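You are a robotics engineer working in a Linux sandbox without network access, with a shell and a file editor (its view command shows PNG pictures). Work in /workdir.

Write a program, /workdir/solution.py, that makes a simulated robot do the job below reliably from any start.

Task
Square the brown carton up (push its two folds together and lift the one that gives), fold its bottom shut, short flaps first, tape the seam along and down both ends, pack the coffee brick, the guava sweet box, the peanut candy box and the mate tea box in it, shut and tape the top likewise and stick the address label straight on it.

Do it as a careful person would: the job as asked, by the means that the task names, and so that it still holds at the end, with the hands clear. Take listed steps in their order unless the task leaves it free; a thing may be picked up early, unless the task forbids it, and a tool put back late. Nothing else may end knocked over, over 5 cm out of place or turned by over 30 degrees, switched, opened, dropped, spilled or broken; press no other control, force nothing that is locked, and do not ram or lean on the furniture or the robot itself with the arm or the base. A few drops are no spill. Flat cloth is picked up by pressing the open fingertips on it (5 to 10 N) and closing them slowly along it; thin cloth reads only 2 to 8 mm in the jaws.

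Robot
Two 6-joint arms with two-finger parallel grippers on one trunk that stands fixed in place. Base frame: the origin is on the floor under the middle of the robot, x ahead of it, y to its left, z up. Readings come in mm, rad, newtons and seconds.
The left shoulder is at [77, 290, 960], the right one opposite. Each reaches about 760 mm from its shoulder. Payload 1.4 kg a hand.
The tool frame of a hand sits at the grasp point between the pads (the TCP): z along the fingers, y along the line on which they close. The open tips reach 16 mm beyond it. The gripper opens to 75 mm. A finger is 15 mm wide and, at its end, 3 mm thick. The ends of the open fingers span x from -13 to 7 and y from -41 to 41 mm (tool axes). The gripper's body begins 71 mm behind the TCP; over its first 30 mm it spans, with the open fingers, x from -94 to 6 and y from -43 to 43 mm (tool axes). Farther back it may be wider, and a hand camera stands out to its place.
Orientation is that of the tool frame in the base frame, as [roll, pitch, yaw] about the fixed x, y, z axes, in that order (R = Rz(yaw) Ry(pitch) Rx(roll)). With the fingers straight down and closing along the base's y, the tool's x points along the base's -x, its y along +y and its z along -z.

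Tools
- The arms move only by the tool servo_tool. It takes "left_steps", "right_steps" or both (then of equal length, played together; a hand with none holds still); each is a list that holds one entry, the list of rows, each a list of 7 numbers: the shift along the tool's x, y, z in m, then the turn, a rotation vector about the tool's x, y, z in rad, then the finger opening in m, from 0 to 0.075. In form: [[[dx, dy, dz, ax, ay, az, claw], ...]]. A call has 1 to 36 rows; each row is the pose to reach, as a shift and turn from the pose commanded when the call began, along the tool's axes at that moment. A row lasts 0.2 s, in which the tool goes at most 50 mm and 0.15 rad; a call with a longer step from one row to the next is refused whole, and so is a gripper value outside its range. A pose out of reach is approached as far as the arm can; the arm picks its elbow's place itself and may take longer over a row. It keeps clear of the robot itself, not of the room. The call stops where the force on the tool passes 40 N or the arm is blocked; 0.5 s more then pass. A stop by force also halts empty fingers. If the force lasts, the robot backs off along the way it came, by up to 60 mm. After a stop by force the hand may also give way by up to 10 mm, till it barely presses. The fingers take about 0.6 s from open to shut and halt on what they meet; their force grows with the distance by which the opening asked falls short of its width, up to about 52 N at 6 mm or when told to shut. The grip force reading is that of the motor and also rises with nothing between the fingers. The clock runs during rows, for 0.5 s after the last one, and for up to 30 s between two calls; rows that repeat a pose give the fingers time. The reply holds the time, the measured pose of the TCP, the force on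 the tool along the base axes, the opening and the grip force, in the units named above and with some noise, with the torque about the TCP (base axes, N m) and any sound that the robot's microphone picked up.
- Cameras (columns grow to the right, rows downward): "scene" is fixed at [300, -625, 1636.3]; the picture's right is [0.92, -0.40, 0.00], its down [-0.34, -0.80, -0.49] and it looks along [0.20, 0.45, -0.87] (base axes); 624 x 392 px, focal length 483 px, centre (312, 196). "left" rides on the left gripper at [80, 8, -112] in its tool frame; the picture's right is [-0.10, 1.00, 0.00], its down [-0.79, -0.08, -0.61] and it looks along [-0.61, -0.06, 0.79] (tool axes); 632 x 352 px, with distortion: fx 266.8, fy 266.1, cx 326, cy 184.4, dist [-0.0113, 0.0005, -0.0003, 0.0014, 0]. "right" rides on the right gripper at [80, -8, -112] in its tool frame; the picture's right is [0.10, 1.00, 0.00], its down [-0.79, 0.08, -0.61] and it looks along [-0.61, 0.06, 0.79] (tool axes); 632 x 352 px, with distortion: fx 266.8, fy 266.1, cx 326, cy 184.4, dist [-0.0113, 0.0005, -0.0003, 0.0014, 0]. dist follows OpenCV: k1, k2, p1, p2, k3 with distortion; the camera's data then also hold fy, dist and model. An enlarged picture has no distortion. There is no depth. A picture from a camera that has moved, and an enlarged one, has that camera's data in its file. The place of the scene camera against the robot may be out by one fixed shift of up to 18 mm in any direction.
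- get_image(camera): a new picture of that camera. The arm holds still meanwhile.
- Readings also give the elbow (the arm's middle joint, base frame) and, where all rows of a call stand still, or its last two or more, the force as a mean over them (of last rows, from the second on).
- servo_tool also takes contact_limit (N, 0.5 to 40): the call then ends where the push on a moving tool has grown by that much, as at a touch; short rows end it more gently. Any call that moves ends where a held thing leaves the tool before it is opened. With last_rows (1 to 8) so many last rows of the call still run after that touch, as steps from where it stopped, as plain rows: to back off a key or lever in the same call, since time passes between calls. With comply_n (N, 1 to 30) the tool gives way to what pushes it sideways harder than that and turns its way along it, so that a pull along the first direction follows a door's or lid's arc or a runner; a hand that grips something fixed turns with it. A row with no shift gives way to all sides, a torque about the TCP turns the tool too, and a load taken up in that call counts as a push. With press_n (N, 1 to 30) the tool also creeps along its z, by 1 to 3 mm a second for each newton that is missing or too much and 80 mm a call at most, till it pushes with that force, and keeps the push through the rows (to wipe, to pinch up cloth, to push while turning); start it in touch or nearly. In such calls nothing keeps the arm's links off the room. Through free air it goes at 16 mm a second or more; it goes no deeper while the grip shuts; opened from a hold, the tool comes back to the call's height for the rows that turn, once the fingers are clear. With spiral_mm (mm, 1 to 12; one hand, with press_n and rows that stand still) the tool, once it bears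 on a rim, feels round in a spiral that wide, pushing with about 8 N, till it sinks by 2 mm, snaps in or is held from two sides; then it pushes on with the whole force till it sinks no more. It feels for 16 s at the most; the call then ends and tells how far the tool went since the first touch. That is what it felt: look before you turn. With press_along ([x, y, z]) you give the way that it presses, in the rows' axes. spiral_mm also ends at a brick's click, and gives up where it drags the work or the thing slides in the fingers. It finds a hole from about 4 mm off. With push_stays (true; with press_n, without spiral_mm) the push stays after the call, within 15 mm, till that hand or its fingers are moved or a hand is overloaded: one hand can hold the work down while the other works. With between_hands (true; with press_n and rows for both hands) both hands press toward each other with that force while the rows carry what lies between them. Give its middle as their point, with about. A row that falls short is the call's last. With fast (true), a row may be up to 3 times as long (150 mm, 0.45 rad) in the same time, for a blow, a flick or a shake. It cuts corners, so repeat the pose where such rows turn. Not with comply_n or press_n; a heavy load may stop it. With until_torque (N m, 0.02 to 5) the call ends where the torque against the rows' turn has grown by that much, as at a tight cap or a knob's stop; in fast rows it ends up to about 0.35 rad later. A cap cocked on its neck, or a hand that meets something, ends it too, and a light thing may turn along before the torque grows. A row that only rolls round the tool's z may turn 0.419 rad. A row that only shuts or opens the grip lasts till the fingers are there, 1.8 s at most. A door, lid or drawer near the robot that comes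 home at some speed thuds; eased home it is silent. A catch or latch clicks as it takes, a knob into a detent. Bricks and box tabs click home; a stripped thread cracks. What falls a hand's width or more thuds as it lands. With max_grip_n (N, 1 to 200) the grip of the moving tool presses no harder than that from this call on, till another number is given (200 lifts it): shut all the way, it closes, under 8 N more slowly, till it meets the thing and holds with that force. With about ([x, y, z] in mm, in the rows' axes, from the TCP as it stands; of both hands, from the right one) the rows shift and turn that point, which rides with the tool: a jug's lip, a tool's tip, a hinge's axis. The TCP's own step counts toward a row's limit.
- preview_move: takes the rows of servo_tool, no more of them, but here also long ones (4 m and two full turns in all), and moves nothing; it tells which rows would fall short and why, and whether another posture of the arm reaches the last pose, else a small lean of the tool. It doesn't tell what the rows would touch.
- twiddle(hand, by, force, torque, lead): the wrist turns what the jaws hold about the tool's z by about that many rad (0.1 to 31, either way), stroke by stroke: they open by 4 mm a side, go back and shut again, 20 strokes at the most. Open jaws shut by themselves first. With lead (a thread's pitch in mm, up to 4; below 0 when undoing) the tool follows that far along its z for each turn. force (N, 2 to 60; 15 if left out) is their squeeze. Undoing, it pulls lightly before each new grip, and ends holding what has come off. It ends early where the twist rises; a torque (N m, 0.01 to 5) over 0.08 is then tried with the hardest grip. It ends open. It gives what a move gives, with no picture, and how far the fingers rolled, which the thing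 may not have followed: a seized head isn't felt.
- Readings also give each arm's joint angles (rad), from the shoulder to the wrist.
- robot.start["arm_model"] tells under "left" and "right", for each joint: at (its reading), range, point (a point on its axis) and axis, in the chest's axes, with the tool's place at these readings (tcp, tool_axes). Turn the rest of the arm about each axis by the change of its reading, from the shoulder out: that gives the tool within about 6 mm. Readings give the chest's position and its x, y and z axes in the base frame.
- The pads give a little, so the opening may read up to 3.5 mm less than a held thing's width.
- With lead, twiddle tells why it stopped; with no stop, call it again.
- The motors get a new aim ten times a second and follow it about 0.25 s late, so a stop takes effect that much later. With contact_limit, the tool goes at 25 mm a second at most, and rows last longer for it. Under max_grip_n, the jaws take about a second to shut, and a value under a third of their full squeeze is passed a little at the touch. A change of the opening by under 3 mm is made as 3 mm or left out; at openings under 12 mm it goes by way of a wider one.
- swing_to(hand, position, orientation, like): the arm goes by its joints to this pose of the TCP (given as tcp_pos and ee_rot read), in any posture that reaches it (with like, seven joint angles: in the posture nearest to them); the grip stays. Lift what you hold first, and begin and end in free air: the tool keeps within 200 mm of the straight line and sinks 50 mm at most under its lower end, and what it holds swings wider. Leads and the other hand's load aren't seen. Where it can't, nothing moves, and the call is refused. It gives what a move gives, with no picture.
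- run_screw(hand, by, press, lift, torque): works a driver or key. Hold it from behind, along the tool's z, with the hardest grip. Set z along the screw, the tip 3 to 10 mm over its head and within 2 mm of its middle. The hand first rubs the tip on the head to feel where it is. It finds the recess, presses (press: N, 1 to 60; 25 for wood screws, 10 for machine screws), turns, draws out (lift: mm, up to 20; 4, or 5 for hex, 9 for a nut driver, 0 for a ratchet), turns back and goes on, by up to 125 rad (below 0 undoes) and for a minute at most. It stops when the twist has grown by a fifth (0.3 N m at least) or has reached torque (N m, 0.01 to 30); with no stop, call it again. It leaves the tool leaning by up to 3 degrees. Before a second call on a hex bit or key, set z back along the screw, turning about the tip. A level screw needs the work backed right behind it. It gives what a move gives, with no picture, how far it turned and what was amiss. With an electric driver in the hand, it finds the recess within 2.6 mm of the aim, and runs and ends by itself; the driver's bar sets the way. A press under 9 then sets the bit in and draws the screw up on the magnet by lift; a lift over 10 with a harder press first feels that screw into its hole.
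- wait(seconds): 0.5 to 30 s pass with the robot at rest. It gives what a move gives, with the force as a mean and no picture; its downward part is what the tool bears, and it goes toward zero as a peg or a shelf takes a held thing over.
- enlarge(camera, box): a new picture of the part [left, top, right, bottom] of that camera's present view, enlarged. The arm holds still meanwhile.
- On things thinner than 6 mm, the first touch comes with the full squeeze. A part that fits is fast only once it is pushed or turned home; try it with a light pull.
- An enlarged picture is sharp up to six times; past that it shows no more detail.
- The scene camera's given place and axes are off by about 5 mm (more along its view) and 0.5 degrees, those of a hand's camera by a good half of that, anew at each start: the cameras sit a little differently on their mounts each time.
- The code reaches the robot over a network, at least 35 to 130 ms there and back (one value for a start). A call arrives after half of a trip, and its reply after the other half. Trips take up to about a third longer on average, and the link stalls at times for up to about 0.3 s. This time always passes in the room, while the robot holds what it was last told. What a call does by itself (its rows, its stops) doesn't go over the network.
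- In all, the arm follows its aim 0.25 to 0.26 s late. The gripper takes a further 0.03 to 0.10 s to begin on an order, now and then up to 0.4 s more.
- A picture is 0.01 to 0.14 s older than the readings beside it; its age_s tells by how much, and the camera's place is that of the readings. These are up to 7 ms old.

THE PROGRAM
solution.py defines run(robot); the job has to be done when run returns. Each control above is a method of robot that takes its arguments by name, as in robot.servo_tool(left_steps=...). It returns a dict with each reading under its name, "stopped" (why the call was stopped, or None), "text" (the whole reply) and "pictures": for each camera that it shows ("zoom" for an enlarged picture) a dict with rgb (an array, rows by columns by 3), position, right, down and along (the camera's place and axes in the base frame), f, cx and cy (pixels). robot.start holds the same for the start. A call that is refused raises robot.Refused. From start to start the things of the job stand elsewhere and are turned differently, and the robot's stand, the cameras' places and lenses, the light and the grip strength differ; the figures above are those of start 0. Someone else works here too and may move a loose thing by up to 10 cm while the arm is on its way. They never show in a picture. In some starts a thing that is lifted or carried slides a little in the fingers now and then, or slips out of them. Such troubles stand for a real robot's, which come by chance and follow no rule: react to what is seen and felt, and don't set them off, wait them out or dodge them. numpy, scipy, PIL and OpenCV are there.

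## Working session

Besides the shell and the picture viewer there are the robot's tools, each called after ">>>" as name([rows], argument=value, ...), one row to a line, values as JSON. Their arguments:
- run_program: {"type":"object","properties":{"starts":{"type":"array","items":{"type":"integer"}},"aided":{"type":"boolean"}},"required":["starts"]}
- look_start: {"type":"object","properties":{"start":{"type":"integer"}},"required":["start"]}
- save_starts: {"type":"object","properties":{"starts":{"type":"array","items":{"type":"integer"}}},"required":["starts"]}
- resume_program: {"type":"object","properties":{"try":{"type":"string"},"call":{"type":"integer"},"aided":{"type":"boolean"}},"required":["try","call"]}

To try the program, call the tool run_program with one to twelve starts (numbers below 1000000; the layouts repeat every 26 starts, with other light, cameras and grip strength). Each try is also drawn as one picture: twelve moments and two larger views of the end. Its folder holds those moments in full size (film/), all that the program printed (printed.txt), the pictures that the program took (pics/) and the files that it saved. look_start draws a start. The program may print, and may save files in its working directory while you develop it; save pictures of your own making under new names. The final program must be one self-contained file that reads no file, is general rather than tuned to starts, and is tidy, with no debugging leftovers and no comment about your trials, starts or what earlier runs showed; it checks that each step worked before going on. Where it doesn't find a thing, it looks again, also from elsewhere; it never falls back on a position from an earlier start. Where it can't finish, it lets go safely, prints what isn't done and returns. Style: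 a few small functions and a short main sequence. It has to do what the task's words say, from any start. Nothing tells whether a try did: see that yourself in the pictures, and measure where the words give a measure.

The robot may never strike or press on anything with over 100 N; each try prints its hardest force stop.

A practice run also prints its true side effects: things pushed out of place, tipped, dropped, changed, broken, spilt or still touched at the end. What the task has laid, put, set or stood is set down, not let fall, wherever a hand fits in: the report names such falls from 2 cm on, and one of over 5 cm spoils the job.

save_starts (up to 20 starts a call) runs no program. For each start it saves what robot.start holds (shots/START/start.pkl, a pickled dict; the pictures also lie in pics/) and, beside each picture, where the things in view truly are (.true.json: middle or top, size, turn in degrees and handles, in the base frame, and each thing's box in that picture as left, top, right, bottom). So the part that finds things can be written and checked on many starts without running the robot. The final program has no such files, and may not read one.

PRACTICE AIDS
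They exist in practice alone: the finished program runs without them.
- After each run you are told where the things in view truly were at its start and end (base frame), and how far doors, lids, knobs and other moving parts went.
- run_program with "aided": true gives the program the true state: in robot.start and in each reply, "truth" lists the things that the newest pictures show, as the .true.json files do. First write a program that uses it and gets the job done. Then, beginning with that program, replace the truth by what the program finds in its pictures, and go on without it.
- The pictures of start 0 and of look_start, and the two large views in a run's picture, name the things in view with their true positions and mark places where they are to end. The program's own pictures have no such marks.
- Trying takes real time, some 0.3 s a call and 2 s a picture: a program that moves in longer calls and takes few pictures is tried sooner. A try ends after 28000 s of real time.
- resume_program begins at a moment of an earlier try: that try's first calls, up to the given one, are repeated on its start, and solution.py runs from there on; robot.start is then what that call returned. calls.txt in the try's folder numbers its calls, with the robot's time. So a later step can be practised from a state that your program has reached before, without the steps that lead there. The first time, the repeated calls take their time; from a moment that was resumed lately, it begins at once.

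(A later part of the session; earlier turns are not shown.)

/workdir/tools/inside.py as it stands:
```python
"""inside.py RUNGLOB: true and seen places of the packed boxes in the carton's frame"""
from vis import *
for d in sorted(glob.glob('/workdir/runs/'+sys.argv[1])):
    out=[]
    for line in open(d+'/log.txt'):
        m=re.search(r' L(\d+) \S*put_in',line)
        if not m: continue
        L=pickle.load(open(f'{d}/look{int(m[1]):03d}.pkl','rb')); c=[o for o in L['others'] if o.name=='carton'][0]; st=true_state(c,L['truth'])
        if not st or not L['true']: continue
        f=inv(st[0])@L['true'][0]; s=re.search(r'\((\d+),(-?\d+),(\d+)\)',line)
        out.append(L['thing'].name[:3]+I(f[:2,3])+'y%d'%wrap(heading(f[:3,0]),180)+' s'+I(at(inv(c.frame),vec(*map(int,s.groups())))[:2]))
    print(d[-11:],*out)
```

>>> run_program(starts=[104,106,108,112,118,120,122], aided=true)

```text
start 104: the program ran to its end; ended at 1477 s after 674 calls; force stops 1, the hardest at 45 N; side effects: none; picture: runs/122_start104/film.png
truly, at the start (base frame, mm): brown carton middle [520.0, -203.0, 742.0], turned -100.0 degrees; coffee brick middle [478.0, 60.0, 764.0], turned 93.0 degrees; brown carton inside top [476.0, -195.0, 818.0], turned -100.0 degrees; guava sweet box middle [476.0, 160.0, 761.0], turned 88.0 degrees; peanut candy box middle [392.0, 59.0, 763.0], turned 90.0 degrees; mate tea box middle [390.0, 159.0, 764.0], turned 94.0 degrees; address label middle [611.0, 29.0, 815.0], turned -99.0 degrees; brown carton front bottom flap middle [433.0, -187.0, 742.0], turned to 0.0 degrees (shut 90.0, open 0.0); brown carton left bottom flap middle [441.0, -163.0, 748.0], turned to 0.0 degrees (shut 90.0, open 0.0); pantry tray middle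 [434.0, 110.0, 746.0], turned 91.0 degrees; brown carton back bottom flap middle [407.0, -335.0, 751.0], turned to 0.0 degrees (shut 90.0, open 0.0); brown carton right bottom flap middle [407.0, -360.0, 744.0], turned to -0.0 degrees (shut 90.0, open 0.0); brown carton left wall middle [525.0, -178.0, 748.0], turned to 2.0 degrees (shut 90.0, open 0.0); brown carton back wall middle [495.0, -350.0, 751.0], turned to 178.0 degrees (shut 90.0, open 0.0); brown carton right wall middle [490.0, -375.0, 744.0], turned to 2.0 degrees (shut 90.0, open 0.0); brown carton left top flap middle [608.0, -193.0, 748.0], turned to 0.0 degrees (shut 90.0, open 0.0)
truly, at the end (base frame, mm): brown carton middle [487.0, -152.0, 792.0], turned -48.0 degrees; address label middle [408.0, -226.0, 845.0], turned -138.0 degrees; brown carton back top flap middle [402.0, -231.0, 843.0], turned to 90.2 degrees (shut 90.0, open 0.0); brown carton right top flap middle [473.0, -252.0, 839.0], turned to 89.9 degrees (shut 90.0, open 0.0); brown carton back wall middle [374.0, -257.0, 792.0], turned to 90.4 degrees (shut 90.0, open 0.0); brown carton left top flap middle [387.0, -157.0, 839.0], turned to 89.9 degrees (shut 90.0, open 0.0); brown carton front top flap middle [458.0, -178.0, 843.0], turned to 90.2 degrees (shut 90.0, open 0.0); brown carton right wall middle [499.0, -280.0, 792.0], turned to 89.6 degrees (shut 90.0, open 0.0); brown carton left wall middle [361.0, -130.0, 792.0], turned to 89.6 degrees (shut 90.0, open 0.0); red tape gun middle [520.0, -577.0, 769.0], turned -23.0 degrees
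truly, parts that move: brown carton front bottom flap turns from 90 (shut) to 0 (open) degrees: 0 at the start, -2 to 90.3 on the way, 90.1 at the end; brown carton left bottom flap turns from 90 (shut) to 0 (open) degrees: 0 at the start, -0.2 to 124.3 on the way, 89.7 at the end; brown carton back bottom flap turns from 90 (shut) to 0 (open) degrees: 0 at the start, -12.3 to 90.3 on the way, 90 at the end; brown carton right bottom flap turns from 90 (shut) to 0 (open) degrees: -0 at the start, -0.1 to 131 on the way, 89.7 at the end; brown carton left wall turns from 90 (shut) to 0 (open) degrees: 2 at the start, 2 to 135 on the way, 89.6 at the end; brown carton back wall turns from 90 (shut) to 0 (open) degrees: 178 at the start, 45 to 178 on the way, 90.4 at the end; brown carton right wall turns from 90 (shut) to 0 (open) degrees: 2 at the start, 2 to 135 on the way, 89.6 at the end; brown carton left top flap turns from 90 (shut) to 0 (open) degrees: 0 at the start, 0 to 112.2 on the way, 89.9 at the end
Once more, as the guava sweet box came down on something.

start 106: the program ran to its end; ended at 1508 s after 690 calls; force stops 0; side effects: none; picture: runs/122_start106/film.png
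truly, at the start (base frame, mm): brown carton middle [431.0, -190.0, 742.0], turned -90.0 degrees; coffee brick middle [374.0, 162.0, 764.0], turned -94.0 degrees; brown carton inside top [386.0, -190.0, 818.0], turned -90.0 degrees; guava sweet box middle [363.0, 63.0, 761.0], turned -99.0 degrees; peanut candy box middle [460.0, 153.0, 763.0], turned -97.0 degrees; mate tea box middle [449.0, 53.0, 764.0], turned -93.0 degrees; address label middle [576.0, 83.0, 815.0], turned -113.0 degrees; brown carton left bottom flap middle [346.0, -166.0, 748.0], turned to 0.0 degrees (shut 90.0, open 0.0); brown carton front bottom flap middle [342.0, -191.0, 742.0], turned to 0.0 degrees (shut 90.0, open 0.0); pantry tray middle [412.0, 108.0, 746.0], turned -96.0 degrees; brown carton left wall middle [431.0, -165.0, 748.0], turned to 2.0 degrees (shut 90.0, open 0.0); brown carton back bottom flap middle [343.0, -341.0, 751.0], turned to 0.0 degrees (shut 90.0, open 0.0); brown carton left top flap middle [516.0, -164.0, 748.0], turned to 0.0 degrees (shut 90.0, open 0.0); brown carton front top flap middle [520.0, -189.0, 742.0], turned to 0.0 degrees (shut 90.0, open 0.0); brown carton right bottom flap middle [348.0, -366.0, 744.0], turned to -0.0 degrees (shut 90.0, open 0.0); brown carton back wall middle [432.0, -340.0, 751.0], turned to 178.0 degrees (shut 90.0, open 0.0)
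truly, at the end (base frame, mm): brown carton middle [481.0, -152.0, 792.0], turned -47.0 degrees; address label middle [409.0, -228.0, 845.0], turned -136.0 degrees; brown carton back top flap middle [397.0, -231.0, 843.0], turned to 90.3 degrees (shut 90.0, open 0.0); brown carton right top flap middle [468.0, -251.0, 839.0], turned to 90.0 degrees (shut 90.0, open 0.0); brown carton back wall middle [369.0, -257.0, 792.0], turned to 90.2 degrees (shut 90.0, open 0.0); brown carton left top flap middle [381.0, -158.0, 839.0], turned to 90.0 degrees (shut 90.0, open 0.0); brown carton front top flap middle [453.0, -178.0, 843.0], turned to 90.2 degrees (shut 90.0, open 0.0); brown carton right wall middle [494.0, -279.0, 792.0], turned to 89.8 degrees (shut 90.0, open 0.0); brown carton left wall middle [355.0, -130.0, 792.0], turned to 89.8 degrees (shut 90.0, open 0.0); red tape gun middle [488.0, -520.0, 769.0], turned -9.0 degrees
truly, parts that move: brown carton left bottom flap turns from 90 (shut) to 0 (open) degrees: 0 at the start, 0 to 127.1 on the way, 89.7 at the end; brown carton front bottom flap turns from 90 (shut) to 0 (open) degrees: 0 at the start, -1.5 to 90.3 on the way, 90 at the end; brown carton left wall turns from 90 (shut) to 0 (open) degrees: 2 at the start, 2 to 135 on the way, 89.8 at the end; brown carton back bottom flap turns from 90 (shut) to 0 (open) degrees: 0 at the start, -11.6 to 90.3 on the way, 90 at the end; brown carton left top flap turns from 90 (shut) to 0 (open) degrees: 0 at the start, -0.8 to 112.1 on the way, 90 at the end; brown carton front top flap turns from 90 (shut) to 0 (open) degrees: 0 at the start, -17.1 to 90.3 on the way, 90.2 at the end; brown carton right bottom flap turns from 90 (shut) to 0 (open)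 degrees: -0 at the start, -0.1 to 130.9 on the way, 89.7 at the end; brown carton back wall turns from 90 (shut) to 0 (open) degrees: 178 at the start, 45 to 178 on the way, 90.2 at the end
Once more, as the fold didn't give.
Once more, as the fold didn't give.
Once more, as the mate tea box came down on something.

start 108: the program ran to its end; ended at 1332 s after 593 calls; force stops 1, the hardest at 45 N; side effects: none; picture: runs/122_start108/film.png
truly, at the start (base frame, mm): brown carton middle [481.0, -140.0, 742.0], turned -95.0 degrees; coffee brick middle [390.0, 188.0, 764.0], turned -88.0 degrees; brown carton inside top [436.0, -137.0, 818.0], turned -95.0 degrees; guava sweet box middle [390.0, 88.0, 761.0], turned -93.0 degrees; peanut candy box middle [476.0, 188.0, 763.0], turned -91.0 degrees; mate tea box middle [476.0, 88.0, 764.0], turned -87.0 degrees; address label middle [576.0, 141.0, 815.0], turned -85.0 degrees; brown carton left bottom flap middle [398.0, -108.0, 748.0], turned to 0.0 degrees (shut 90.0, open 0.0); brown carton front bottom flap middle [392.0, -133.0, 742.0], turned to 0.0 degrees (shut 90.0, open 0.0); brown carton back bottom flap middle [380.0, -282.0, 751.0], turned to 0.0 degrees (shut 90.0, open 0.0); brown carton left wall middle [483.0, -115.0, 748.0], turned to 2.0 degrees (shut 90.0, open 0.0); pantry tray middle [433.0, 138.0, 746.0], turned -90.0 degrees; brown carton right bottom flap middle [381.0, -308.0, 744.0], turned to -0.0 degrees (shut 90.0, open 0.0); brown carton back wall middle [468.0, -290.0, 751.0], turned to 178.0 degrees (shut 90.0, open 0.0); brown carton right wall middle [466.0, -315.0, 744.0], turned to 2.0 degrees (shut 90.0, open 0.0); brown carton left top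 flap middle [567.0, -122.0, 748.0], turned to 0.0 degrees (shut 90.0, open 0.0)
truly, at the end (base frame, mm): brown carton middle [481.0, -156.0, 792.0], turned -47.0 degrees; peanut candy box middle [433.0, -258.0, 766.0], turned -51.0 degrees; address label middle [407.0, -227.0, 845.0], turned -141.0 degrees; brown carton back top flap middle [397.0, -235.0, 843.0], turned to 90.2 degrees (shut 90.0, open 0.0); brown carton right top flap middle [468.0, -256.0, 839.0], turned to 89.9 degrees (shut 90.0, open 0.0); brown carton back wall middle [369.0, -261.0, 792.0], turned to 90.5 degrees (shut 90.0, open 0.0); brown carton left top flap middle [382.0, -162.0, 839.0], turned to 89.9 degrees (shut 90.0, open 0.0); brown carton front top flap middle [453.0, -182.0, 843.0], turned to 90.2 degrees (shut 90.0, open 0.0); brown carton right wall middle [494.0, -284.0, 792.0], turned to 89.5 degrees (shut 90.0, open 0.0); brown carton left wall middle [356.0, -134.0, 792.0], turned to 89.5 degrees (shut 90.0, open 0.0); red tape gun middle [507.0, -459.0, 769.0], turned -3.0 degrees
truly, parts that move: brown carton left bottom flap turns from 90 (shut) to 0 (open) degrees: 0 at the start, 0 to 129.9 on the way, 89.7 at the end; brown carton front bottom flap turns from 90 (shut) to 0 (open) degrees: 0 at the start, -1.5 to 90.3 on the way, 90 at the end; brown carton back bottom flap turns from 90 (shut) to 0 (open) degrees: 0 at the start, -11.5 to 90.3 on the way, 90 at the end; brown carton left wall turns from 90 (shut) to 0 (open) degrees: 2 at the start, 2 to 135 on the way, 89.5 at the end; brown carton right bottom flap turns from 90 (shut) to 0 (open) degrees: -0 at the start, -0.8 to 132.7 on the way, 89.7 at the end; brown carton back wall turns from 90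 (shut) to 0 (open) degrees: 178 at the start, 45 to 178 on the way, 90.5 at the end; brown carton right wall turns from 90 (shut) to 0 (open) degrees: 2 at the start, 2 to 135 on the way, 89.5 at the end; brown carton left top flap turns from 90 (shut) to 0 (open) degrees: 0 at the start, -1.5 to 114.5 on the way, 89.9 at the end

start 112: the program ran to its end; ended at 1383 s after 627 calls; force stops 1, the hardest at 46 N; side effects: none; picture: runs/122_start112/film.png
truly, at the start (base frame, mm): brown carton middle [368.0, -245.0, 742.0], turned -102.0 degrees; coffee brick middle [416.0, 25.0, 764.0], turned 174.0 degrees; brown carton inside top [324.0, -235.0, 818.0], turned -102.0 degrees; guava sweet box middle [317.0, 38.0, 761.0], turned 169.0 degrees; peanut candy box middle [405.0, -60.0, 763.0], turned 171.0 degrees; mate tea box middle [305.0, -47.0, 764.0], turned 175.0 degrees; address label middle [526.0, -43.0, 815.0], turned -83.0 degrees; brown carton left wall middle [373.0, -220.0, 748.0], turned to 2.0 degrees (shut 90.0, open 0.0); brown carton left bottom flap middle [290.0, -202.0, 748.0], turned to 0.0 degrees (shut 90.0, open 0.0); brown carton front bottom flap middle [281.0, -226.0, 742.0], turned to 0.0 degrees (shut 90.0, open 0.0); pantry tray middle [361.0, -11.0, 746.0], turned 172.0 degrees; brown carton left top flap middle [456.0, -238.0, 748.0], turned to 0.0 degrees (shut 90.0, open 0.0); brown carton front top flap middle [455.0, -263.0, 742.0], turned to 0.0 degrees (shut 90.0, open 0.0); brown carton back wall middle [337.0, -391.0, 751.0], turned to 178.0 degrees (shut 90.0, open 0.0); brown carton back bottom flap middle [250.0, -373.0, 751.0], turned to 0.0 degrees (shut 90.0, open 0.0); brown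 carton right wall middle [331.0, -416.0, 744.0], turned to 2.0 degrees (shut 90.0, open 0.0)
truly, at the end (base frame, mm): brown carton middle [482.0, -204.0, 792.0], turned -49.0 degrees; address label middle [400.0, -276.0, 845.0], turned -140.0 degrees; brown carton back top flap middle [395.0, -280.0, 843.0], turned to 90.3 degrees (shut 90.0, open 0.0); brown carton back wall middle [367.0, -306.0, 792.0], turned to 90.2 degrees (shut 90.0, open 0.0); brown carton right top flap middle [466.0, -303.0, 839.0], turned to 89.9 degrees (shut 90.0, open 0.0); brown carton left top flap middle [382.0, -207.0, 839.0], turned to 89.9 degrees (shut 90.0, open 0.0); brown carton front top flap middle [453.0, -229.0, 843.0], turned to 90.2 degrees (shut 90.0, open 0.0); brown carton right wall middle [491.0, -331.0, 792.0], turned to 89.8 degrees (shut 90.0, open 0.0); brown carton left wall middle [357.0, -178.0, 792.0], turned to 89.8 degrees (shut 90.0, open 0.0); red tape gun middle [450.0, -577.0, 769.0], turned -6.0 degrees; pantry tray middle [361.0, -11.0, 746.0], turned 172.0 degrees; label feeder middle [559.0, -39.0, 777.0], turned -83.0 degrees
truly, parts that move: brown carton left wall turns from 90 (shut) to 0 (open) degrees: 2 at the start, 2 to 135 on the way, 89.8 at the end; brown carton left bottom flap turns from 90 (shut) to 0 (open) degrees: 0 at the start, 0 to 128.4 on the way, 89.7 at the end; brown carton front bottom flap turns from 90 (shut) to 0 (open) degrees: 0 at the start, -1.5 to 90.3 on the way, 90 at the end; brown carton left top flap turns from 90 (shut) to 0 (open) degrees: 0 at the start, 0 to 113.2 on the way, 89.9 at the end; brown carton front top flap turns from 90 (shut) to 0 (open) degrees: 0 at the start, -13.9 to 90.3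 on the way, 90.2 at the end; brown carton back wall turns from 90 (shut) to 0 (open) degrees: 178 at the start, 45 to 178 on the way, 90.2 at the end; brown carton back bottom flap turns from 90 (shut) to 0 (open) degrees: 0 at the start, -12.1 to 90.3 on the way, 90 at the end; brown carton right wall turns from 90 (shut) to 0 (open) degrees: 2 at the start, 2 to 135 on the way, 89.8 at the end

start 118: the program ran to its end; ended at 1469 s after 683 calls; force stops 0; side effects: none; picture: runs/122_start118/film.png
truly, at the start (base frame, mm): brown carton middle [510.0, -250.0, 742.0], turned -90.0 degrees; coffee brick middle [422.0, 60.0, 764.0], turned -88.0 degrees; brown carton inside top [465.0, -250.0, 818.0], turned -90.0 degrees; guava sweet box middle [422.0, -40.0, 761.0], turned -93.0 degrees; peanut candy box middle [508.0, 60.0, 763.0], turned -91.0 degrees; mate tea box middle [508.0, -40.0, 764.0], turned -87.0 degrees; address label middle [622.0, 0.0, 815.0], turned -90.0 degrees; brown carton left bottom flap middle [425.0, -225.0, 748.0], turned to 0.0 degrees (shut 90.0, open 0.0); brown carton front bottom flap middle [421.0, -250.0, 742.0], turned to 0.0 degrees (shut 90.0, open 0.0); brown carton left wall middle [510.0, -225.0, 748.0], turned to 2.0 degrees (shut 90.0, open 0.0); brown carton back bottom flap middle [421.0, -400.0, 751.0], turned to 0.0 degrees (shut 90.0, open 0.0); pantry tray middle [465.0, 10.0, 746.0], turned -90.0 degrees; brown carton left top flap middle [595.0, -225.0, 748.0], turned to 0.0 degrees (shut 90.0, open 0.0); brown carton back wall middle [510.0, -400.0, 751.0], turned to 178.0 degrees (shut 90.0, open 0.0); brown carton front top flap middle [599.0, -250.0, 742.0], turned to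 0.0 degrees (shut 90.0, open 0.0)
truly, at the end (base frame, mm): brown carton middle [478.0, -196.0, 792.0], turned -50.0 degrees; address label middle [395.0, -272.0, 845.0], turned -140.0 degrees; brown carton back top flap middle [391.0, -271.0, 843.0], turned to 90.2 degrees (shut 90.0, open 0.0); brown carton back wall middle [362.0, -296.0, 792.0], turned to 90.4 degrees (shut 90.0, open 0.0); brown carton right top flap middle [461.0, -295.0, 839.0], turned to 89.9 degrees (shut 90.0, open 0.0); brown carton left top flap middle [379.0, -197.0, 839.0], turned to 89.9 degrees (shut 90.0, open 0.0); brown carton front top flap middle [449.0, -221.0, 843.0], turned to 90.2 degrees (shut 90.0, open 0.0); brown carton right wall middle [486.0, -324.0, 792.0], turned to 89.6 degrees (shut 90.0, open 0.0); brown carton left wall middle [354.0, -168.0, 792.0], turned to 89.6 degrees (shut 90.0, open 0.0); red tape gun middle [539.0, -601.0, 769.0], turned 0.0 degrees; pantry tray middle [465.0, 9.0, 746.0], turned -90.0 degrees
truly, parts that move: brown carton left bottom flap turns from 90 (shut) to 0 (open) degrees: 0 at the start, -0.1 to 123.1 on the way, 89.7 at the end; brown carton front bottom flap turns from 90 (shut) to 0 (open) degrees: 0 at the start, -1.5 to 90.3 on the way, 90 at the end; brown carton left wall turns from 90 (shut) to 0 (open) degrees: 2 at the start, 2 to 135 on the way, 89.6 at the end; brown carton back bottom flap turns from 90 (shut) to 0 (open) degrees: 0 at the start, -11.3 to 90.3 on the way, 90 at the end; brown carton left top flap turns from 90 (shut) to 0 (open) degrees: 0 at the start, -1.9 to 111.2 on the way, 89.9 at the end; brown carton back wall turns from 90 (shut) to 0 (open) degrees: 178 at the start, 45 to 178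 on the way, 90.4 at the end; brown carton front top flap turns from 90 (shut) to 0 (open) degrees: 0 at the start, -16.2 to 90.3 on the way, 90.2 at the end; brown carton right bottom flap turns from 90 (shut) to 0 (open) degrees: -0 at the start, -0.3 to 129.3 on the way, 89.7 at the end
Once more, as the peanut candy box slipped out of the fingers.

start 120: the program ran to its end; ended at 1546 s after 703 calls; force stops 0; side effects: none; picture: runs/122_start120/film.png
truly, at the start (base frame, mm): brown carton middle [454.0, -233.0, 742.0], turned -110.0 degrees; coffee brick middle [383.0, 108.0, 764.0], turned -88.0 degrees; brown carton inside top [412.0, -217.0, 818.0], turned -110.0 degrees; guava sweet box middle [383.0, 8.0, 761.0], turned -93.0 degrees; peanut candy box middle [469.0, 109.0, 763.0], turned -91.0 degrees; mate tea box middle [469.0, 9.0, 764.0], turned -87.0 degrees; address label middle [562.0, 61.0, 815.0], turned -84.0 degrees; brown carton front bottom flap middle [371.0, -202.0, 742.0], turned to 0.0 degrees (shut 90.0, open 0.0); brown carton back bottom flap middle [319.0, -343.0, 751.0], turned to 0.0 degrees (shut 90.0, open 0.0); brown carton left bottom flap middle [383.0, -180.0, 748.0], turned to 0.0 degrees (shut 90.0, open 0.0); brown carton back wall middle [402.0, -374.0, 751.0], turned to 178.0 degrees (shut 90.0, open 0.0); brown carton left wall middle [463.0, -209.0, 748.0], turned to 2.0 degrees (shut 90.0, open 0.0); brown carton left top flap middle [542.0, -238.0, 748.0], turned to 0.0 degrees (shut 90.0, open 0.0); brown carton front top flap middle [537.0, -263.0, 742.0], turned to 0.0 degrees (shut 90.0, open 0.0); brown carton back top flap middle [486.0, -404.0, 751.0], turned to 0.0 degrees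 (shut 90.0, open 0.0); pantry tray middle [426.0, 58.0, 746.0], turned -90.0 degrees
truly, at the end (base frame, mm): brown carton middle [479.0, -163.0, 792.0], turned -49.0 degrees; address label middle [395.0, -234.0, 845.0], turned -139.0 degrees; brown carton back top flap middle [392.0, -239.0, 843.0], turned to 90.3 degrees (shut 90.0, open 0.0); brown carton right top flap middle [463.0, -262.0, 839.0], turned to 90.0 degrees (shut 90.0, open 0.0); brown carton back wall middle [363.0, -264.0, 792.0], turned to 90.0 degrees (shut 90.0, open 0.0); brown carton left top flap middle [379.0, -166.0, 839.0], turned to 90.0 degrees (shut 90.0, open 0.0); brown carton front top flap middle [450.0, -188.0, 843.0], turned to 90.2 degrees (shut 90.0, open 0.0); brown carton right wall middle [488.0, -290.0, 792.0], turned to 90.0 degrees (shut 90.0, open 0.0); brown carton left wall middle [354.0, -137.0, 792.0], turned to 90.0 degrees (shut 90.0, open 0.0); red tape gun middle [497.0, -590.0, 769.0], turned 7.0 degrees; pantry tray middle [427.0, 59.0, 746.0], turned -90.0 degrees
truly, parts that move: brown carton front bottom flap turns from 90 (shut) to 0 (open) degrees: 0 at the start, -2.1 to 90.3 on the way, 90 at the end; brown carton back bottom flap turns from 90 (shut) to 0 (open) degrees: 0 at the start, -11.9 to 90.3 on the way, 90 at the end; brown carton left bottom flap turns from 90 (shut) to 0 (open) degrees: 0 at the start, 0 to 127.7 on the way, 89.7 at the end; brown carton back wall turns from 90 (shut) to 0 (open) degrees: 178 at the start, 45 to 178 on the way, 90 at the end; brown carton left wall turns from 90 (shut) to 0 (open) degrees: 2 at the start, 2 to 135 on the way, 90 at the end; brown carton left top flap turns from 90 (shut) to 0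 (open) degrees: 0 at the start, -2.5 to 114.8 on the way, 90 at the end; brown carton front top flap turns from 90 (shut) to 0 (open) degrees: 0 at the start, -13.1 to 90.3 on the way, 90.2 at the end; brown carton back top flap turns from 90 (shut) to 0 (open) degrees: 0 at the start, -1.5 to 90.3 on the way, 90.3 at the end
Once more, as the fingers didn't get hold of the peanut candy box.

start 122: the program ran to its end; ended at 532 s after 255 calls; force stops 0; side effects: none; picture: runs/122_start122/film.png
truly, at the start (base frame, mm): brown carton middle [411.0, -346.0, 742.0], turned 20.0 degrees; coffee brick middle [377.0, -12.0, 764.0], turned 9.0 degrees; brown carton inside top [427.0, -388.0, 818.0], turned 20.0 degrees; guava sweet box middle [476.0, 0.0, 761.0], turned 4.0 degrees; peanut candy box middle [366.0, 74.0, 763.0], turned 6.0 degrees; mate tea box middle [466.0, 86.0, 764.0], turned 10.0 degrees; address label middle [572.0, 0.0, 815.0], turned -90.0 degrees; brown carton left top flap middle [358.0, -275.0, 748.0], turned to 0.0 degrees (shut 90.0, open 0.0); brown carton front top flap middle [381.0, -263.0, 742.0], turned to 0.0 degrees (shut 90.0, open 0.0); brown carton left wall middle [388.0, -355.0, 748.0], turned to 2.0 degrees (shut 90.0, open 0.0); brown carton left bottom flap middle [417.0, -435.0, 748.0], turned to 0.0 degrees (shut 90.0, open 0.0); brown carton back top flap middle [521.0, -211.0, 751.0], turned to 0.0 degrees (shut 90.0, open 0.0); brown carton front bottom flap middle [442.0, -430.0, 742.0], turned to 0.0 degrees (shut 90.0, open 0.0); brown carton back wall middle [552.0, -294.0, 751.0], turned to 178.0 degrees (shut 90.0, open 0.0); brown carton right top flap middle [546.0, -206.0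, 744.0], turned to -0.0 degrees (shut 90.0, open 0.0); brown carton back bottom flap middle [583.0, -378.0, 751.0], turned to 0.0 degrees (shut 90.0, open 0.0)
truly, at the end (base frame, mm): brown carton middle [433.0, -220.0, 742.0], turned -85.0 degrees; coffee brick middle [377.0, -12.0, 764.0], turned 9.0 degrees; brown carton inside top [388.0, -223.0, 818.0], turned -85.0 degrees; guava sweet box middle [476.0, 0.0, 761.0], turned 4.0 degrees; peanut candy box middle [366.0, 74.0, 763.0], turned 6.0 degrees; mate tea box middle [466.0, 86.0, 764.0], turned 10.0 degrees; address label middle [572.0, 0.0, 815.0], turned -90.0 degrees; brown carton left wall middle [431.0, -194.0, 748.0], turned to 2.0 degrees (shut 90.0, open 0.0); brown carton left bottom flap middle [346.0, -202.0, 748.0], turned to 0.0 degrees (shut 90.0, open 0.0); brown carton front bottom flap middle [344.0, -227.0, 742.0], turned to 0.0 degrees (shut 90.0, open 0.0); brown carton back bottom flap middle [357.0, -376.0, 751.0], turned to 0.0 degrees (shut 90.0, open 0.0); brown carton right bottom flap middle [363.0, -401.0, 744.0], turned to -0.0 degrees (shut 90.0, open 0.0); brown carton left top flap middle [515.0, -187.0, 748.0], turned to 0.0 degrees (shut 90.0, open 0.0); brown carton back wall middle [445.0, -369.0, 751.0], turned to 178.0 degrees (shut 90.0, open 0.0); brown carton right wall middle [448.0, -394.0, 744.0], turned to 2.0 degrees (shut 90.0, open 0.0); pantry tray middle [421.0, 37.0, 746.0], turned 7.0 degrees
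truly, parts that move: brown carton left top flap turns from 90 (shut) to 0 (open) degrees: 0 at the start, 0 to 0 on the way, 0 at the end; brown carton front top flap turns from 90 (shut) to 0 (open) degrees: 0 at the start, 0 to 0 on the way, 0 at the end; brown carton left wall turns from 90 (shut) to 0 (open) degrees: 2 at the start, 2 to 2 on the way, 2 at the end; brown carton left bottom flap turns from 90 (shut) to 0 (open) degrees: 0 at the start, 0 to 0 on the way, 0 at the end; brown carton back top flap turns from 90 (shut) to 0 (open) degrees: 0 at the start, 0 to 0 on the way, 0 at the end; brown carton front bottom flap turns from 90 (shut) to 0 (open) degrees: 0 at the start, 0 to 0 on the way, 0 at the end; brown carton back wall turns from 90 (shut) to 0 (open) degrees: 178 at the start, 178 to 178 on the way, 178 at the end; brown carton right top flap turns from 90 (shut) to 0 (open) degrees: -0 at the start, -0 to -0 on the way, -0 at the end
```

```bash
cd /workdir; cut -c1-170 runs/122_start122/log.txt | head -40; grep -E "drag|open_up|meet" runs/122_start122/trace.txt | cut -c1-170 | tail -48
```

```text
found car46 e(-2,1,0) tap35 e(0,0,0) lab40 e(-3,1,0) fee45 e(-4,0,0) mat45 e(-2,0,0) pea32 e(-2,0,0) gua41 e(-2,1,0) cof25/26/27 e(-1,1,0) tra41 e(-1,0,0) 85s
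CK 0 call 67
[70 t=138] L1 take_gun>take:1217 tape (460,-557,740) y-4 t0 e(1,1,0) q38
[83 t=156] L2 gun_aside>move_gun:1326 tape (478,-707,740) y0 t0 e(1,0,0) q42
[86 t=161] L3 square_up>drag:1389 carton (480,-322,746) y20 t90 n0 r0 f0 l0 c2 e(-1,-1,0) q43
[96 t=188] L4 square_up carton (468,-295,746) y8 t90 n0 r0 f0 l0 c2 e(-2,0,0) q44
[99 t=206] L5 square_up>drag:1389 carton (467,-296,746) y9 t90 n0 r0 f0 l0 c2 e(-3,-1,0) q40
[109 t=230] L6 square_up carton (469,-288,746) y-8 t90 n0 r0 f0 l0 c2 e(-1,1,0) q44
[112 t=249] L7 square_up>drag:1389 carton (467,-288,746) y-7 t90 n0 r0 f0 l0 c2 e(-2,0,0) q41
[122 t=272] L8 square_up carton (455,-288,746) y-29 t90 n0 r0 f0 l0 c2 e(-1,1,0) q45
[125 t=288] L9 square_up>drag:1389 carton (455,-290,746) y-29 t90 n0 r0 f0 l0 c2 e(-2,-1,0) q41
[135 t=308] L10 square_up carton (426,-283,746) y-54 t90 n0 r0 f0 l0 c2 e(-2,-2,0) q46
[138 t=324] L11 square_up>drag:1389 carton (427,-284,746) y-55 t90 n0 r0 f0 l0 c2 e(-1,-3,0) q41
[147 t=340] L12 square_up carton (437,-274,746) y-58 t90 n0 r0 f0 l0 c2 e(-1,1,0) q46
[150 t=355] L13 square_up>drag:1389 carton (437,-276,746) y-58 t90 n0 r0 f0 l0 c2 e(-1,-2,0) q41
[159 t=371] L14 square_up carton (436,-278,746) y-63 t90 n0 r0 f0 l0 c2 e(-3,0,0) q47
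[162 t=386] L15 square_up>drag:1389 carton (436,-279,746) y-63 t90 n0 r0 f0 l0 c2 e(-3,-2,0) q41
[171 t=402] L16 square_up carton (435,-281,746) y-70 t90 n0 r0 f0 l0 c2 e(-2,-1,0) q43
[174 t=407] L17 square_up>drag:1389 carton (435,-282,746) y-69 t90 n0 r0 f0 l0 c2 e(-2,-1,0) q41
[183 t=421] L18 square_up carton (437,-285,746) y-72 t90 n0 r0 f0 l0 c2 e(-2,-1,0) q47
[186 t=427] L19 square_up>drag:1389 carton (437,-287,746) y-73 t90 n0 r0 f0 l0 c2 e(-2,-2,0) q42
[195 t=441] L20 square_up carton (435,-286,746) y-75 t90 n0 r0 f0 l0 c2 e(-2,0,0) q46
[198 t=446] L21 square_up>drag:1389 carton (434,-288,746) y-75 t90 n0 r0 f0 l0 c2 e(-2,-1,0) q42
[207 t=460] L22 square_up carton (437,-289,746) y-77 t90 n0 r0 f0 l0 c2 e(-2,-1,0) q46
[210 t=465] L23 square_up>drag:1389 carton (437,-289,746) y-77 t90 n0 r0 f0 l0 c2 e(-2,-1,0) q42
[219 t=478] L24 square_up carton (439,-289,746) y-79 t90 n0 r0 f0 l0 c2 e(-2,0,0) q46
[222 t=484] L25 square_up>drag:1389 carton (439,-290,746) y-79 t90 n0 r0 f0 l0 c2 e(-2,-1,0) q42
[231 t=497] L26 square_up carton (435,-291,746) y-82 t90 n0 r0 f0 l0 c2 e(-2,0,0) q45
[234 t=502] L27 square_up>drag:1389 carton (435,-291,746) y-82 t90 n0 r0 f0 l0 c2 e(-1,0,0) q42
[243 t=514] L28 square_up carton (439,-291,746) y-82 t90 n0 r0 f0 l0 c2 e(-2,0,0) q46
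[246 t=519] L29 square_up>drag:1389 carton (439,-293,746) y-82 t90 n0 r0 f0 l0 c2 e(-2,-2,0) q42
[255 t=531] L30 square_up carton (438,-295,746) y-85 t90 n0 r0 f0 l0 c2 e(-2,0,0) q46
Traceback (most recent call last):
  File "/workdir/dev/shim.py", line 184, in runner
    (aided_ready if i==0 and OPT['truth'] else STEPS[i][1])(g); g.save(str(i))
    ~~~~~~~~~~~~~~~~~~~~~~~~~~~~~~~~~~~~~~~~~~~~~~~~~~~~~~~^^^
  File "/workdir/dev/job.py", line 1473, in square_up
    persist(job, carton, lambda: carton.angles["corner"] > 76, act, tries=14)
    ~~~~~~~^^^^^^^^^^^^^^^^^^^^^^^^^^^^^^^^^^^^^^^^^^^^^^^^^^^^^^^^^^^^^^^^^^
  File "/workdir/dev/job.py", line 1186, in persist
140 t332 drag:1396 |r (440,-300,752) e(-11,4,3) F(-3,-2,5) w75   *carton (439,-275,746) y-58 t90 n0 r-0 f0 l0 c2
141 t333 drag:1399 |r (439,-301,752) e(-8,3,3) F(1,-1,8) w75  
142 t335 drag:1400 |r (440,-300,794) e(0,0,0) F(0,0,0) w75  
148 t355 drag:1388 |r (440,-276,794) e(3,-2,0) F(-2,0,0) w75  
151 t358 drag:1391 |r (436,-277,751) e(-1,0,4) F(1,0,14) w75  
152 t364 drag:1396 |r (438,-300,752) e(-11,4,3) F(-3,0,5) w75   *carton (439,-278,746) y-63 t90 n0 r-0 f0 l0 c2
153 t365 drag:1399 |r (438,-300,752) e(-10,4,3) F(1,-1,8) w75  
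154 t366 drag:1400 |r (439,-299,795) e(0,0,1) F(1,0,-1) w75  
160 t386 drag:1388 |r (438,-280,794) e(2,-2,0) F(-2,1,0) w75  
163 t389 drag:1391 |r (435,-281,751) e(-1,0,4) F(1,-1,13) w75  
164 t394 drag:1396 |r (435,-301,751) e(16,3,5) F(4,0,10) w74   *carton (437,-280,746) y-68 t90 n0 r-0 f0 l0 c2
165 t395 drag:1399 |r (435,-299,751) e(14,4,5) F(1,0,8) w74  
166 t397 drag:1400 |r (436,-298,794) e(1,1,1) F(1,0,0) w75  
172 t407 drag:1388 |r (438,-282,794) e(3,-1,1) F(-2,1,0) w75  
175 t410 drag:1391 |r (433,-284,750) e(-1,0,3) F(-3,-1,15) w75  
176 t414 drag:1396 |r (437,-299,751) e(-13,5,3) F(-3,0,5) w75   *carton (438,-284,746) y-72 t90 n0 r-0 f0 l0 c2
177 t415 drag:1399 |r (437,-300,752) e(-12,5,3) F(0,-1,6) w75  
178 t416 drag:1400 |r (437,-299,794) e(0,0,0) F(0,0,0) w75  
184 t427 drag:1388 |r (440,-286,793) e(2,-1,0) F(-2,0,0) w75  
187 t430 drag:1391 |r (435,-288,751) e(-1,1,4) F(0,1,12) w75  
188 t434 drag:1396 |r (438,-300,752) e(-12,4,2) F(-1,1,4) w75   *carton (436,-286,746) y-75 t90 n0 r-0 f0 l0 c2
189 t435 drag:1399 |r (438,-300,752) e(-10,4,3) F(1,0,6) w75  
190 t436 drag:1400 |r (438,-299,795) e(0,1,1) F(-1,-1,0) w75  
196 t446 drag:1388 |r (438,-288,794) e(3,-1,0) F(-2,0,0) w75  
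199 t449 drag:1391 |r (432,-289,751) e(-1,1,4) F(0,-1,14) w75  
200 t452 drag:1396 |r (434,-301,751) e(15,2,4) F(4,0,10) w74  
201 t453 drag:1399 |r (434,-300,751) e(13,3,5) F(-2,-1,9) w75  
202 t455 drag:1400 |r (433,-299,795) e(-1,1,1) F(-1,-1,-1) w75  
208 t465 drag:1388 |r (440,-290,793) e(3,-1,0) F(-2,1,0) w75  
211 t468 drag:1391 |r (434,-292,751) e(-1,0,4) F(0,0,14) w75  
212 t471 drag:1396 |r (435,-300,751) e(16,3,5) F(4,0,10) w74   *carton (441,-289,746) y-79 t90 n0 r-0 f0 l0 c2
213 t472 drag:1399 |r (435,-301,751) e(15,3,4) F(1,1,9) w74  
214 t473 drag:1400 |r (435,-300,793) e(1,1,0) F(0,1,-2) w75  
220 t484 drag:1388 |r (441,-291,792) e(2,-2,-1) F(-2,1,0) w75  
223 t486 drag:1391 |r (436,-293,751) e(0,-1,4) F(0,0,13) w75  
224 t490 drag:1396 |r (435,-302,751) e(16,2,4) F(5,1,10) w74   *carton (436,-291,746) y-82 t90 n0 r-0 f0 l0 c2
225 t491 drag:1399 |r (435,-301,751) e(15,2,4) F(0,0,8) w74  
226 t492 drag:1400 |r (436,-301,793) e(1,0,0) F(0,1,-2) w75  
232 t502 drag:1388 |r (438,-293,794) e(4,-2,1) F(-1,1,1) w75  
235 t505 drag:1391 |r (432,-294,751) e(-1,0,4) F(-1,-1,13) w75  
236 t507 drag:1396 |r (435,-300,752) e(-14,5,2) F(-5,0,6) w75  
237 t508 drag:1399 |r (437,-300,751) e(-13,5,2) F(-5,0,6) w75   *carton (440,-291,746) y-82 t90 n0 r-0 f0 l0 c2
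238 t509 drag:1400 |r (436,-300,794) e(0,1,0) F(2,0,-1) w75  
244 t519 drag:1388 |r (441,-292,793) e(3,-1,0) F(-2,1,0) w75  
247 t522 drag:1391 |r (435,-294,751) e(-1,0,4) F(0,0,15) w75  
248 t524 drag:1396 |r (436,-300,751) e(-13,5,2) F(-4,0,7) w74   *carton (439,-294,746) y-85 t90 n0 r-0 f0 l0 c2
249 t525 drag:1399 |r (437,-300,751) e(-12,6,2) F(-1,1,5) w75  
250 t526 drag:1400 |r (438,-299,794) e(1,1,1) F(0,0,-1) w75  
```

```bash
cd /workdir && for s in 104 106 108 112 118 120; do echo "== $s"; grep -E "#|PRINT|!!|NOT SEEN" runs/122_start$s/log.txt | cut -c1-150; done
```

```text
== 104
  # 407 pack_next>put_in:1975 stopped in row 2 (right hand): the force on the tool changed by as much as was asked; the commanded pose now lies on the
PRINT Once more, as the guava sweet box came down on something.
  # 445 pack_next>put_in:1975 stopped in row 2 (right hand): the force on the tool changed by as much as was asked; the commanded pose now lies on the
  # 507 pack_next>put_in:1973 stopped in row 9 (right hand): the force on the tool passed its limit at 45 N (the readings are from after the stop); th
  # 509 pack_next>put_in:1975 the right forearm leant on something, up to 9 N
  # 509 pack_next>put_in:1975 stopped in row 3 (right hand): the force on the tool changed by as much as was asked; the commanded pose now lies on the
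  # 510 put_in>anchor:307 the right forearm leant on something, up to 4 N
== 106
PRINT Once more, as the fold didn't give.
PRINT Once more, as the fold didn't give.
  # 416 pack_next>put_in:1981 the right forearm leant on something, up to 8 N
  # 417 pack_next>put_in:1982 the right forearm leant on something, up to 4 N
  # 477 pack_next>put_in:1975 stopped in row 2 (right hand): the force on the tool changed by as much as was asked; the commanded pose now lies on the
PRINT Once more, as the mate tea box came down on something.
== 108
  # 345 pack_next>put_in:1975 stopped in row 2 (right hand): the force on the tool changed by as much as was asked; the commanded pose now lies on the
  # 427 pack_next>put_in:1973 stopped in row 9 (right hand): the force on the tool passed its limit at 45 N (the readings are from after the stop); th
  # 429 pack_next>put_in:1975 the right forearm leant on something, up to 11 N
  # 429 pack_next>put_in:1975 stopped in row 3 (right hand): the force on the tool changed by as much as was asked; the commanded pose now lies on the
== 112
  # 391 pack_next>put_in:1981 the right forearm leant on something, up to 5 N
  # 448 pack_next>put_in:1973 stopped in row 9 (right hand): the force on the tool passed its limit at 46 N (the readings are from after the stop); th
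  # 450 pack_next>put_in:1975 the right forearm leant on something, up to 17 N
  # 451 pack_next>put_in:1981 the right forearm leant on something, up to 17 N
  # 452 pack_next>put_in:1982 the right forearm leant on something, up to 12 N
== 118
  # 365 pack_next>put_in:1981 the right forearm leant on something, up to 7 N
  # 399 put_in>take_box:1869 stopped in row 3 (right hand): the held thing left the tool; the commanded pose is now the measured one
PRINT Once more, as the peanut candy box slipped out of the fingers.
  # 400 withdraw>anchor:307 stopped (right hand): the held thing left the tool; the commanded pose is now the measured one
== 120
  # 439 take_box>take:1225 stopped in row 8 (left hand): the force on the tool changed by as much as was asked; the commanded pose now lies on the row
PRINT Once more, as the fingers didn't get hold of the peanut candy box.
!! reach fold_flaps>fold_long_flap:1602 left -2 joint 4 row 1 / 2
```

```bash
cd /workdir && t(){ awk -v a=$2 -v b=$3 '$1>=a && $1<=b' runs/122_start$1/trace.txt | cut -c1-190; echo; }; t 104 405 409; t 104 443 447; t 104 506 512; t 106 475 479; t 108 343 346; t 108 426 432; t 112 447 452; cd tools; python3 inside.py '122_*'
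```

```text
405 t904 put_in:1974 |r (456,-191,806) e(4,-1,0) F(-3,0,-1) w50   *guava (456,-240,794) y-90 t0
406 t905 put_in:1974 |r (454,-190,806) e(2,1,0) F(0,-1,-3) w50  
407 t907 put_in:1975 |r (458,-184,796) e(6,7,35) F(0,1,-1) w50   *carton (420,-217,792) y-88 t0 n1 r0 f-1 l1 c92 *guava (455,-231,793) y-94 t0
409 t910 put_in:1977 |r (433,-211,974) e(1,2,0) F(0,0,-3) w50   *guava (434,-251,946) y-82 t0

443 t976 put_in:1972 |r (436,-212,978) e(1,1,2) F(2,0,-1) w50   *guava (433,-193,965) y-84 t0
444 t979 put_in:1973 |r (452,-191,807) e(-2,-2,-1) F(0,0,-1) w50   *guava (452,-174,795) y-85 t0
445 t981 put_in:1975 |r (453,-186,769) e(-1,3,6) F(1,-1,3) w50   *guava (454,-172,756) y-87 t0
447 t983 put_in:1981 |r (453,-186,769) e(0,0,0) F(0,0,0) w60   *guava (456,-170,747) y-86 t0

506 t1100 put_in:1972 |r (403,-210,986) e(-3,1,2) F(2,0,0) w49   *mate (401,-194,963) y-85 t0
507 t1102 put_in:1973 |r (376,-194,856) e(-16,-4,40) F(0,0,0) w49   *carton (407,-222,792) y-90 t0 n-3 r0 f-1 l1 c92 *mate (376,-179,833) y-89 t0
509 t1108 put_in:1975 |r (398,-183,781) e(6,7,10) F(-1,-1,4) w49   *mate (398,-169,760) y-86 t0
511 t1110 put_in:1981 |r (398,-183,781) e(0,0,0) F(0,0,1) w59   *mate (398,-169,747) y-86 t0
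512 t1112 put_in:1982 |r (404,-211,984) e(-2,1,0) F(0,0,0) w59  

475 t1032 put_in:1972 |r (402,-211,983) e(-2,3,1) F(-2,0,-2) w51   *mate (402,-193,968) y94 t0
476 t1034 put_in:1973 |r (390,-195,812) e(-1,-2,-1) F(0,0,0) w51   *carton (407,-217,792) y-88 t0 n-4 r0 f-3 l-1 c90 *mate (393,-178,797) y91 t0
477 t1036 put_in:1975 |r (393,-187,803) e(2,6,34) F(0,1,0) w50   *mate (394,-172,782) y95 t0
479 t1039 put_in:1977 |r (406,-211,984) e(1,3,2) F(0,-1,-2) w50   *mate (403,-195,962) y97 t0

343 t801 put_in:1972 |r (438,-210,979) e(3,1,1) F(2,-1,-1) w50   *guava (438,-190,959) y90 t0
344 t804 put_in:1973 |r (454,-189,809) e(0,0,-1) F(0,0,-1) w50   *guava (456,-171,790) y89 t0
345 t806 put_in:1975 |r (456,-189,770) e(2,0,5) F(0,0,0) w50   *guava (458,-171,751) y90 t0

426 t964 put_in:1972 |r (407,-206,984) e(-1,2,1) F(2,0,0) w50   *mate (405,-189,963) y-86 t0
427 t967 put_in:1973 |r (379,-191,858) e(-15,-5,42) F(0,1,0) w49   *carton (410,-218,792) y-92 t0 n-1 r0 f-1 l-2 c90 *mate (381,-175,834) y-89 t0
429 t972 put_in:1975 |r (405,-179,781) e(10,7,10) F(0,-2,4) w49   *carton (410,-218,792) y-92 t0 n-2 r0 f-7 l-2 c90 *mate (407,-163,759) y-87 t0
431 t974 put_in:1981 |r (405,-179,781) e(0,0,1) F(0,0,1) w59   *mate (407,-162,747) y-87 t0
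432 t977 put_in:1982 |r (409,-208,985) e(1,0,2) F(1,1,-2) w59   *carton (410,-218,792) y-92 t0 n-2 r0 f-1 l-2 c90

447 t990 put_in:1972 |r (406,-230,983) e(1,2,0) F(2,0,0) w49   *mate (404,-215,965) y96 t0
448 t992 put_in:1973 |r (371,-217,857) e(-20,-6,41) F(0,0,-2) w49   *carton (407,-243,792) y-90 t0 n-2 r0 f-1 l2 c93 *mate (373,-201,839) y93 t0
450 t997 put_in:1975 |r (400,-208,780) e(9,3,9) F(-5,0,7) w49   *mate (403,-192,765) y96 t0
451 t998 put_in:1981 |r (404,-209,778) e(13,2,8) F(-3,1,8) w59   *mate (403,-191,747) y97 t0
452 t1001 put_in:1982 |r (403,-231,984) e(-1,1,1) F(0,0,-1) w59  

22_start104 cof(39,36)y1 s(42,36) gua(-46,36)y1 s(-43,39) pea(49,-21)y-2 s(51,-20) mat(-53,-9)y4 s(-49,-17)
22_start106 cof(45,36)y1 s(46,37) gua(-48,34)y3 s(-45,34) pea(41,-21)y-1 s(40,-23) mat(-52,-21)y1 s(-48,-25)
22_start108 cof(41,37)y1 s(39,38) gua(-42,36)y-2 s(-41,38) pea(41,-22)y-1 s(39,-21) mat(-56,-5)y5 s(-50,-13)
22_start112 cof(43,38)y1 s(43,36) gua(-40,37)y-3 s(-41,38) pea(40,-20)y0 s(40,-23) mat(-52,-4)y5 s(-46,-13)
22_start118 cof(49,37)y-3 s(48,36) gua(-40,40)y-3 s(-36,41) pea(45,-17)y-1 s(44,-20) mat(-45,-20)y-1 s(-43,-21)
22_start120 cof(49,36)y-2 s(47,36) gua(-45,32)y3 s(-43,40) pea(46,-19)y0 s(48,-21) mat(-50,-22)y0 s(-45,-23)
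22_start122
```

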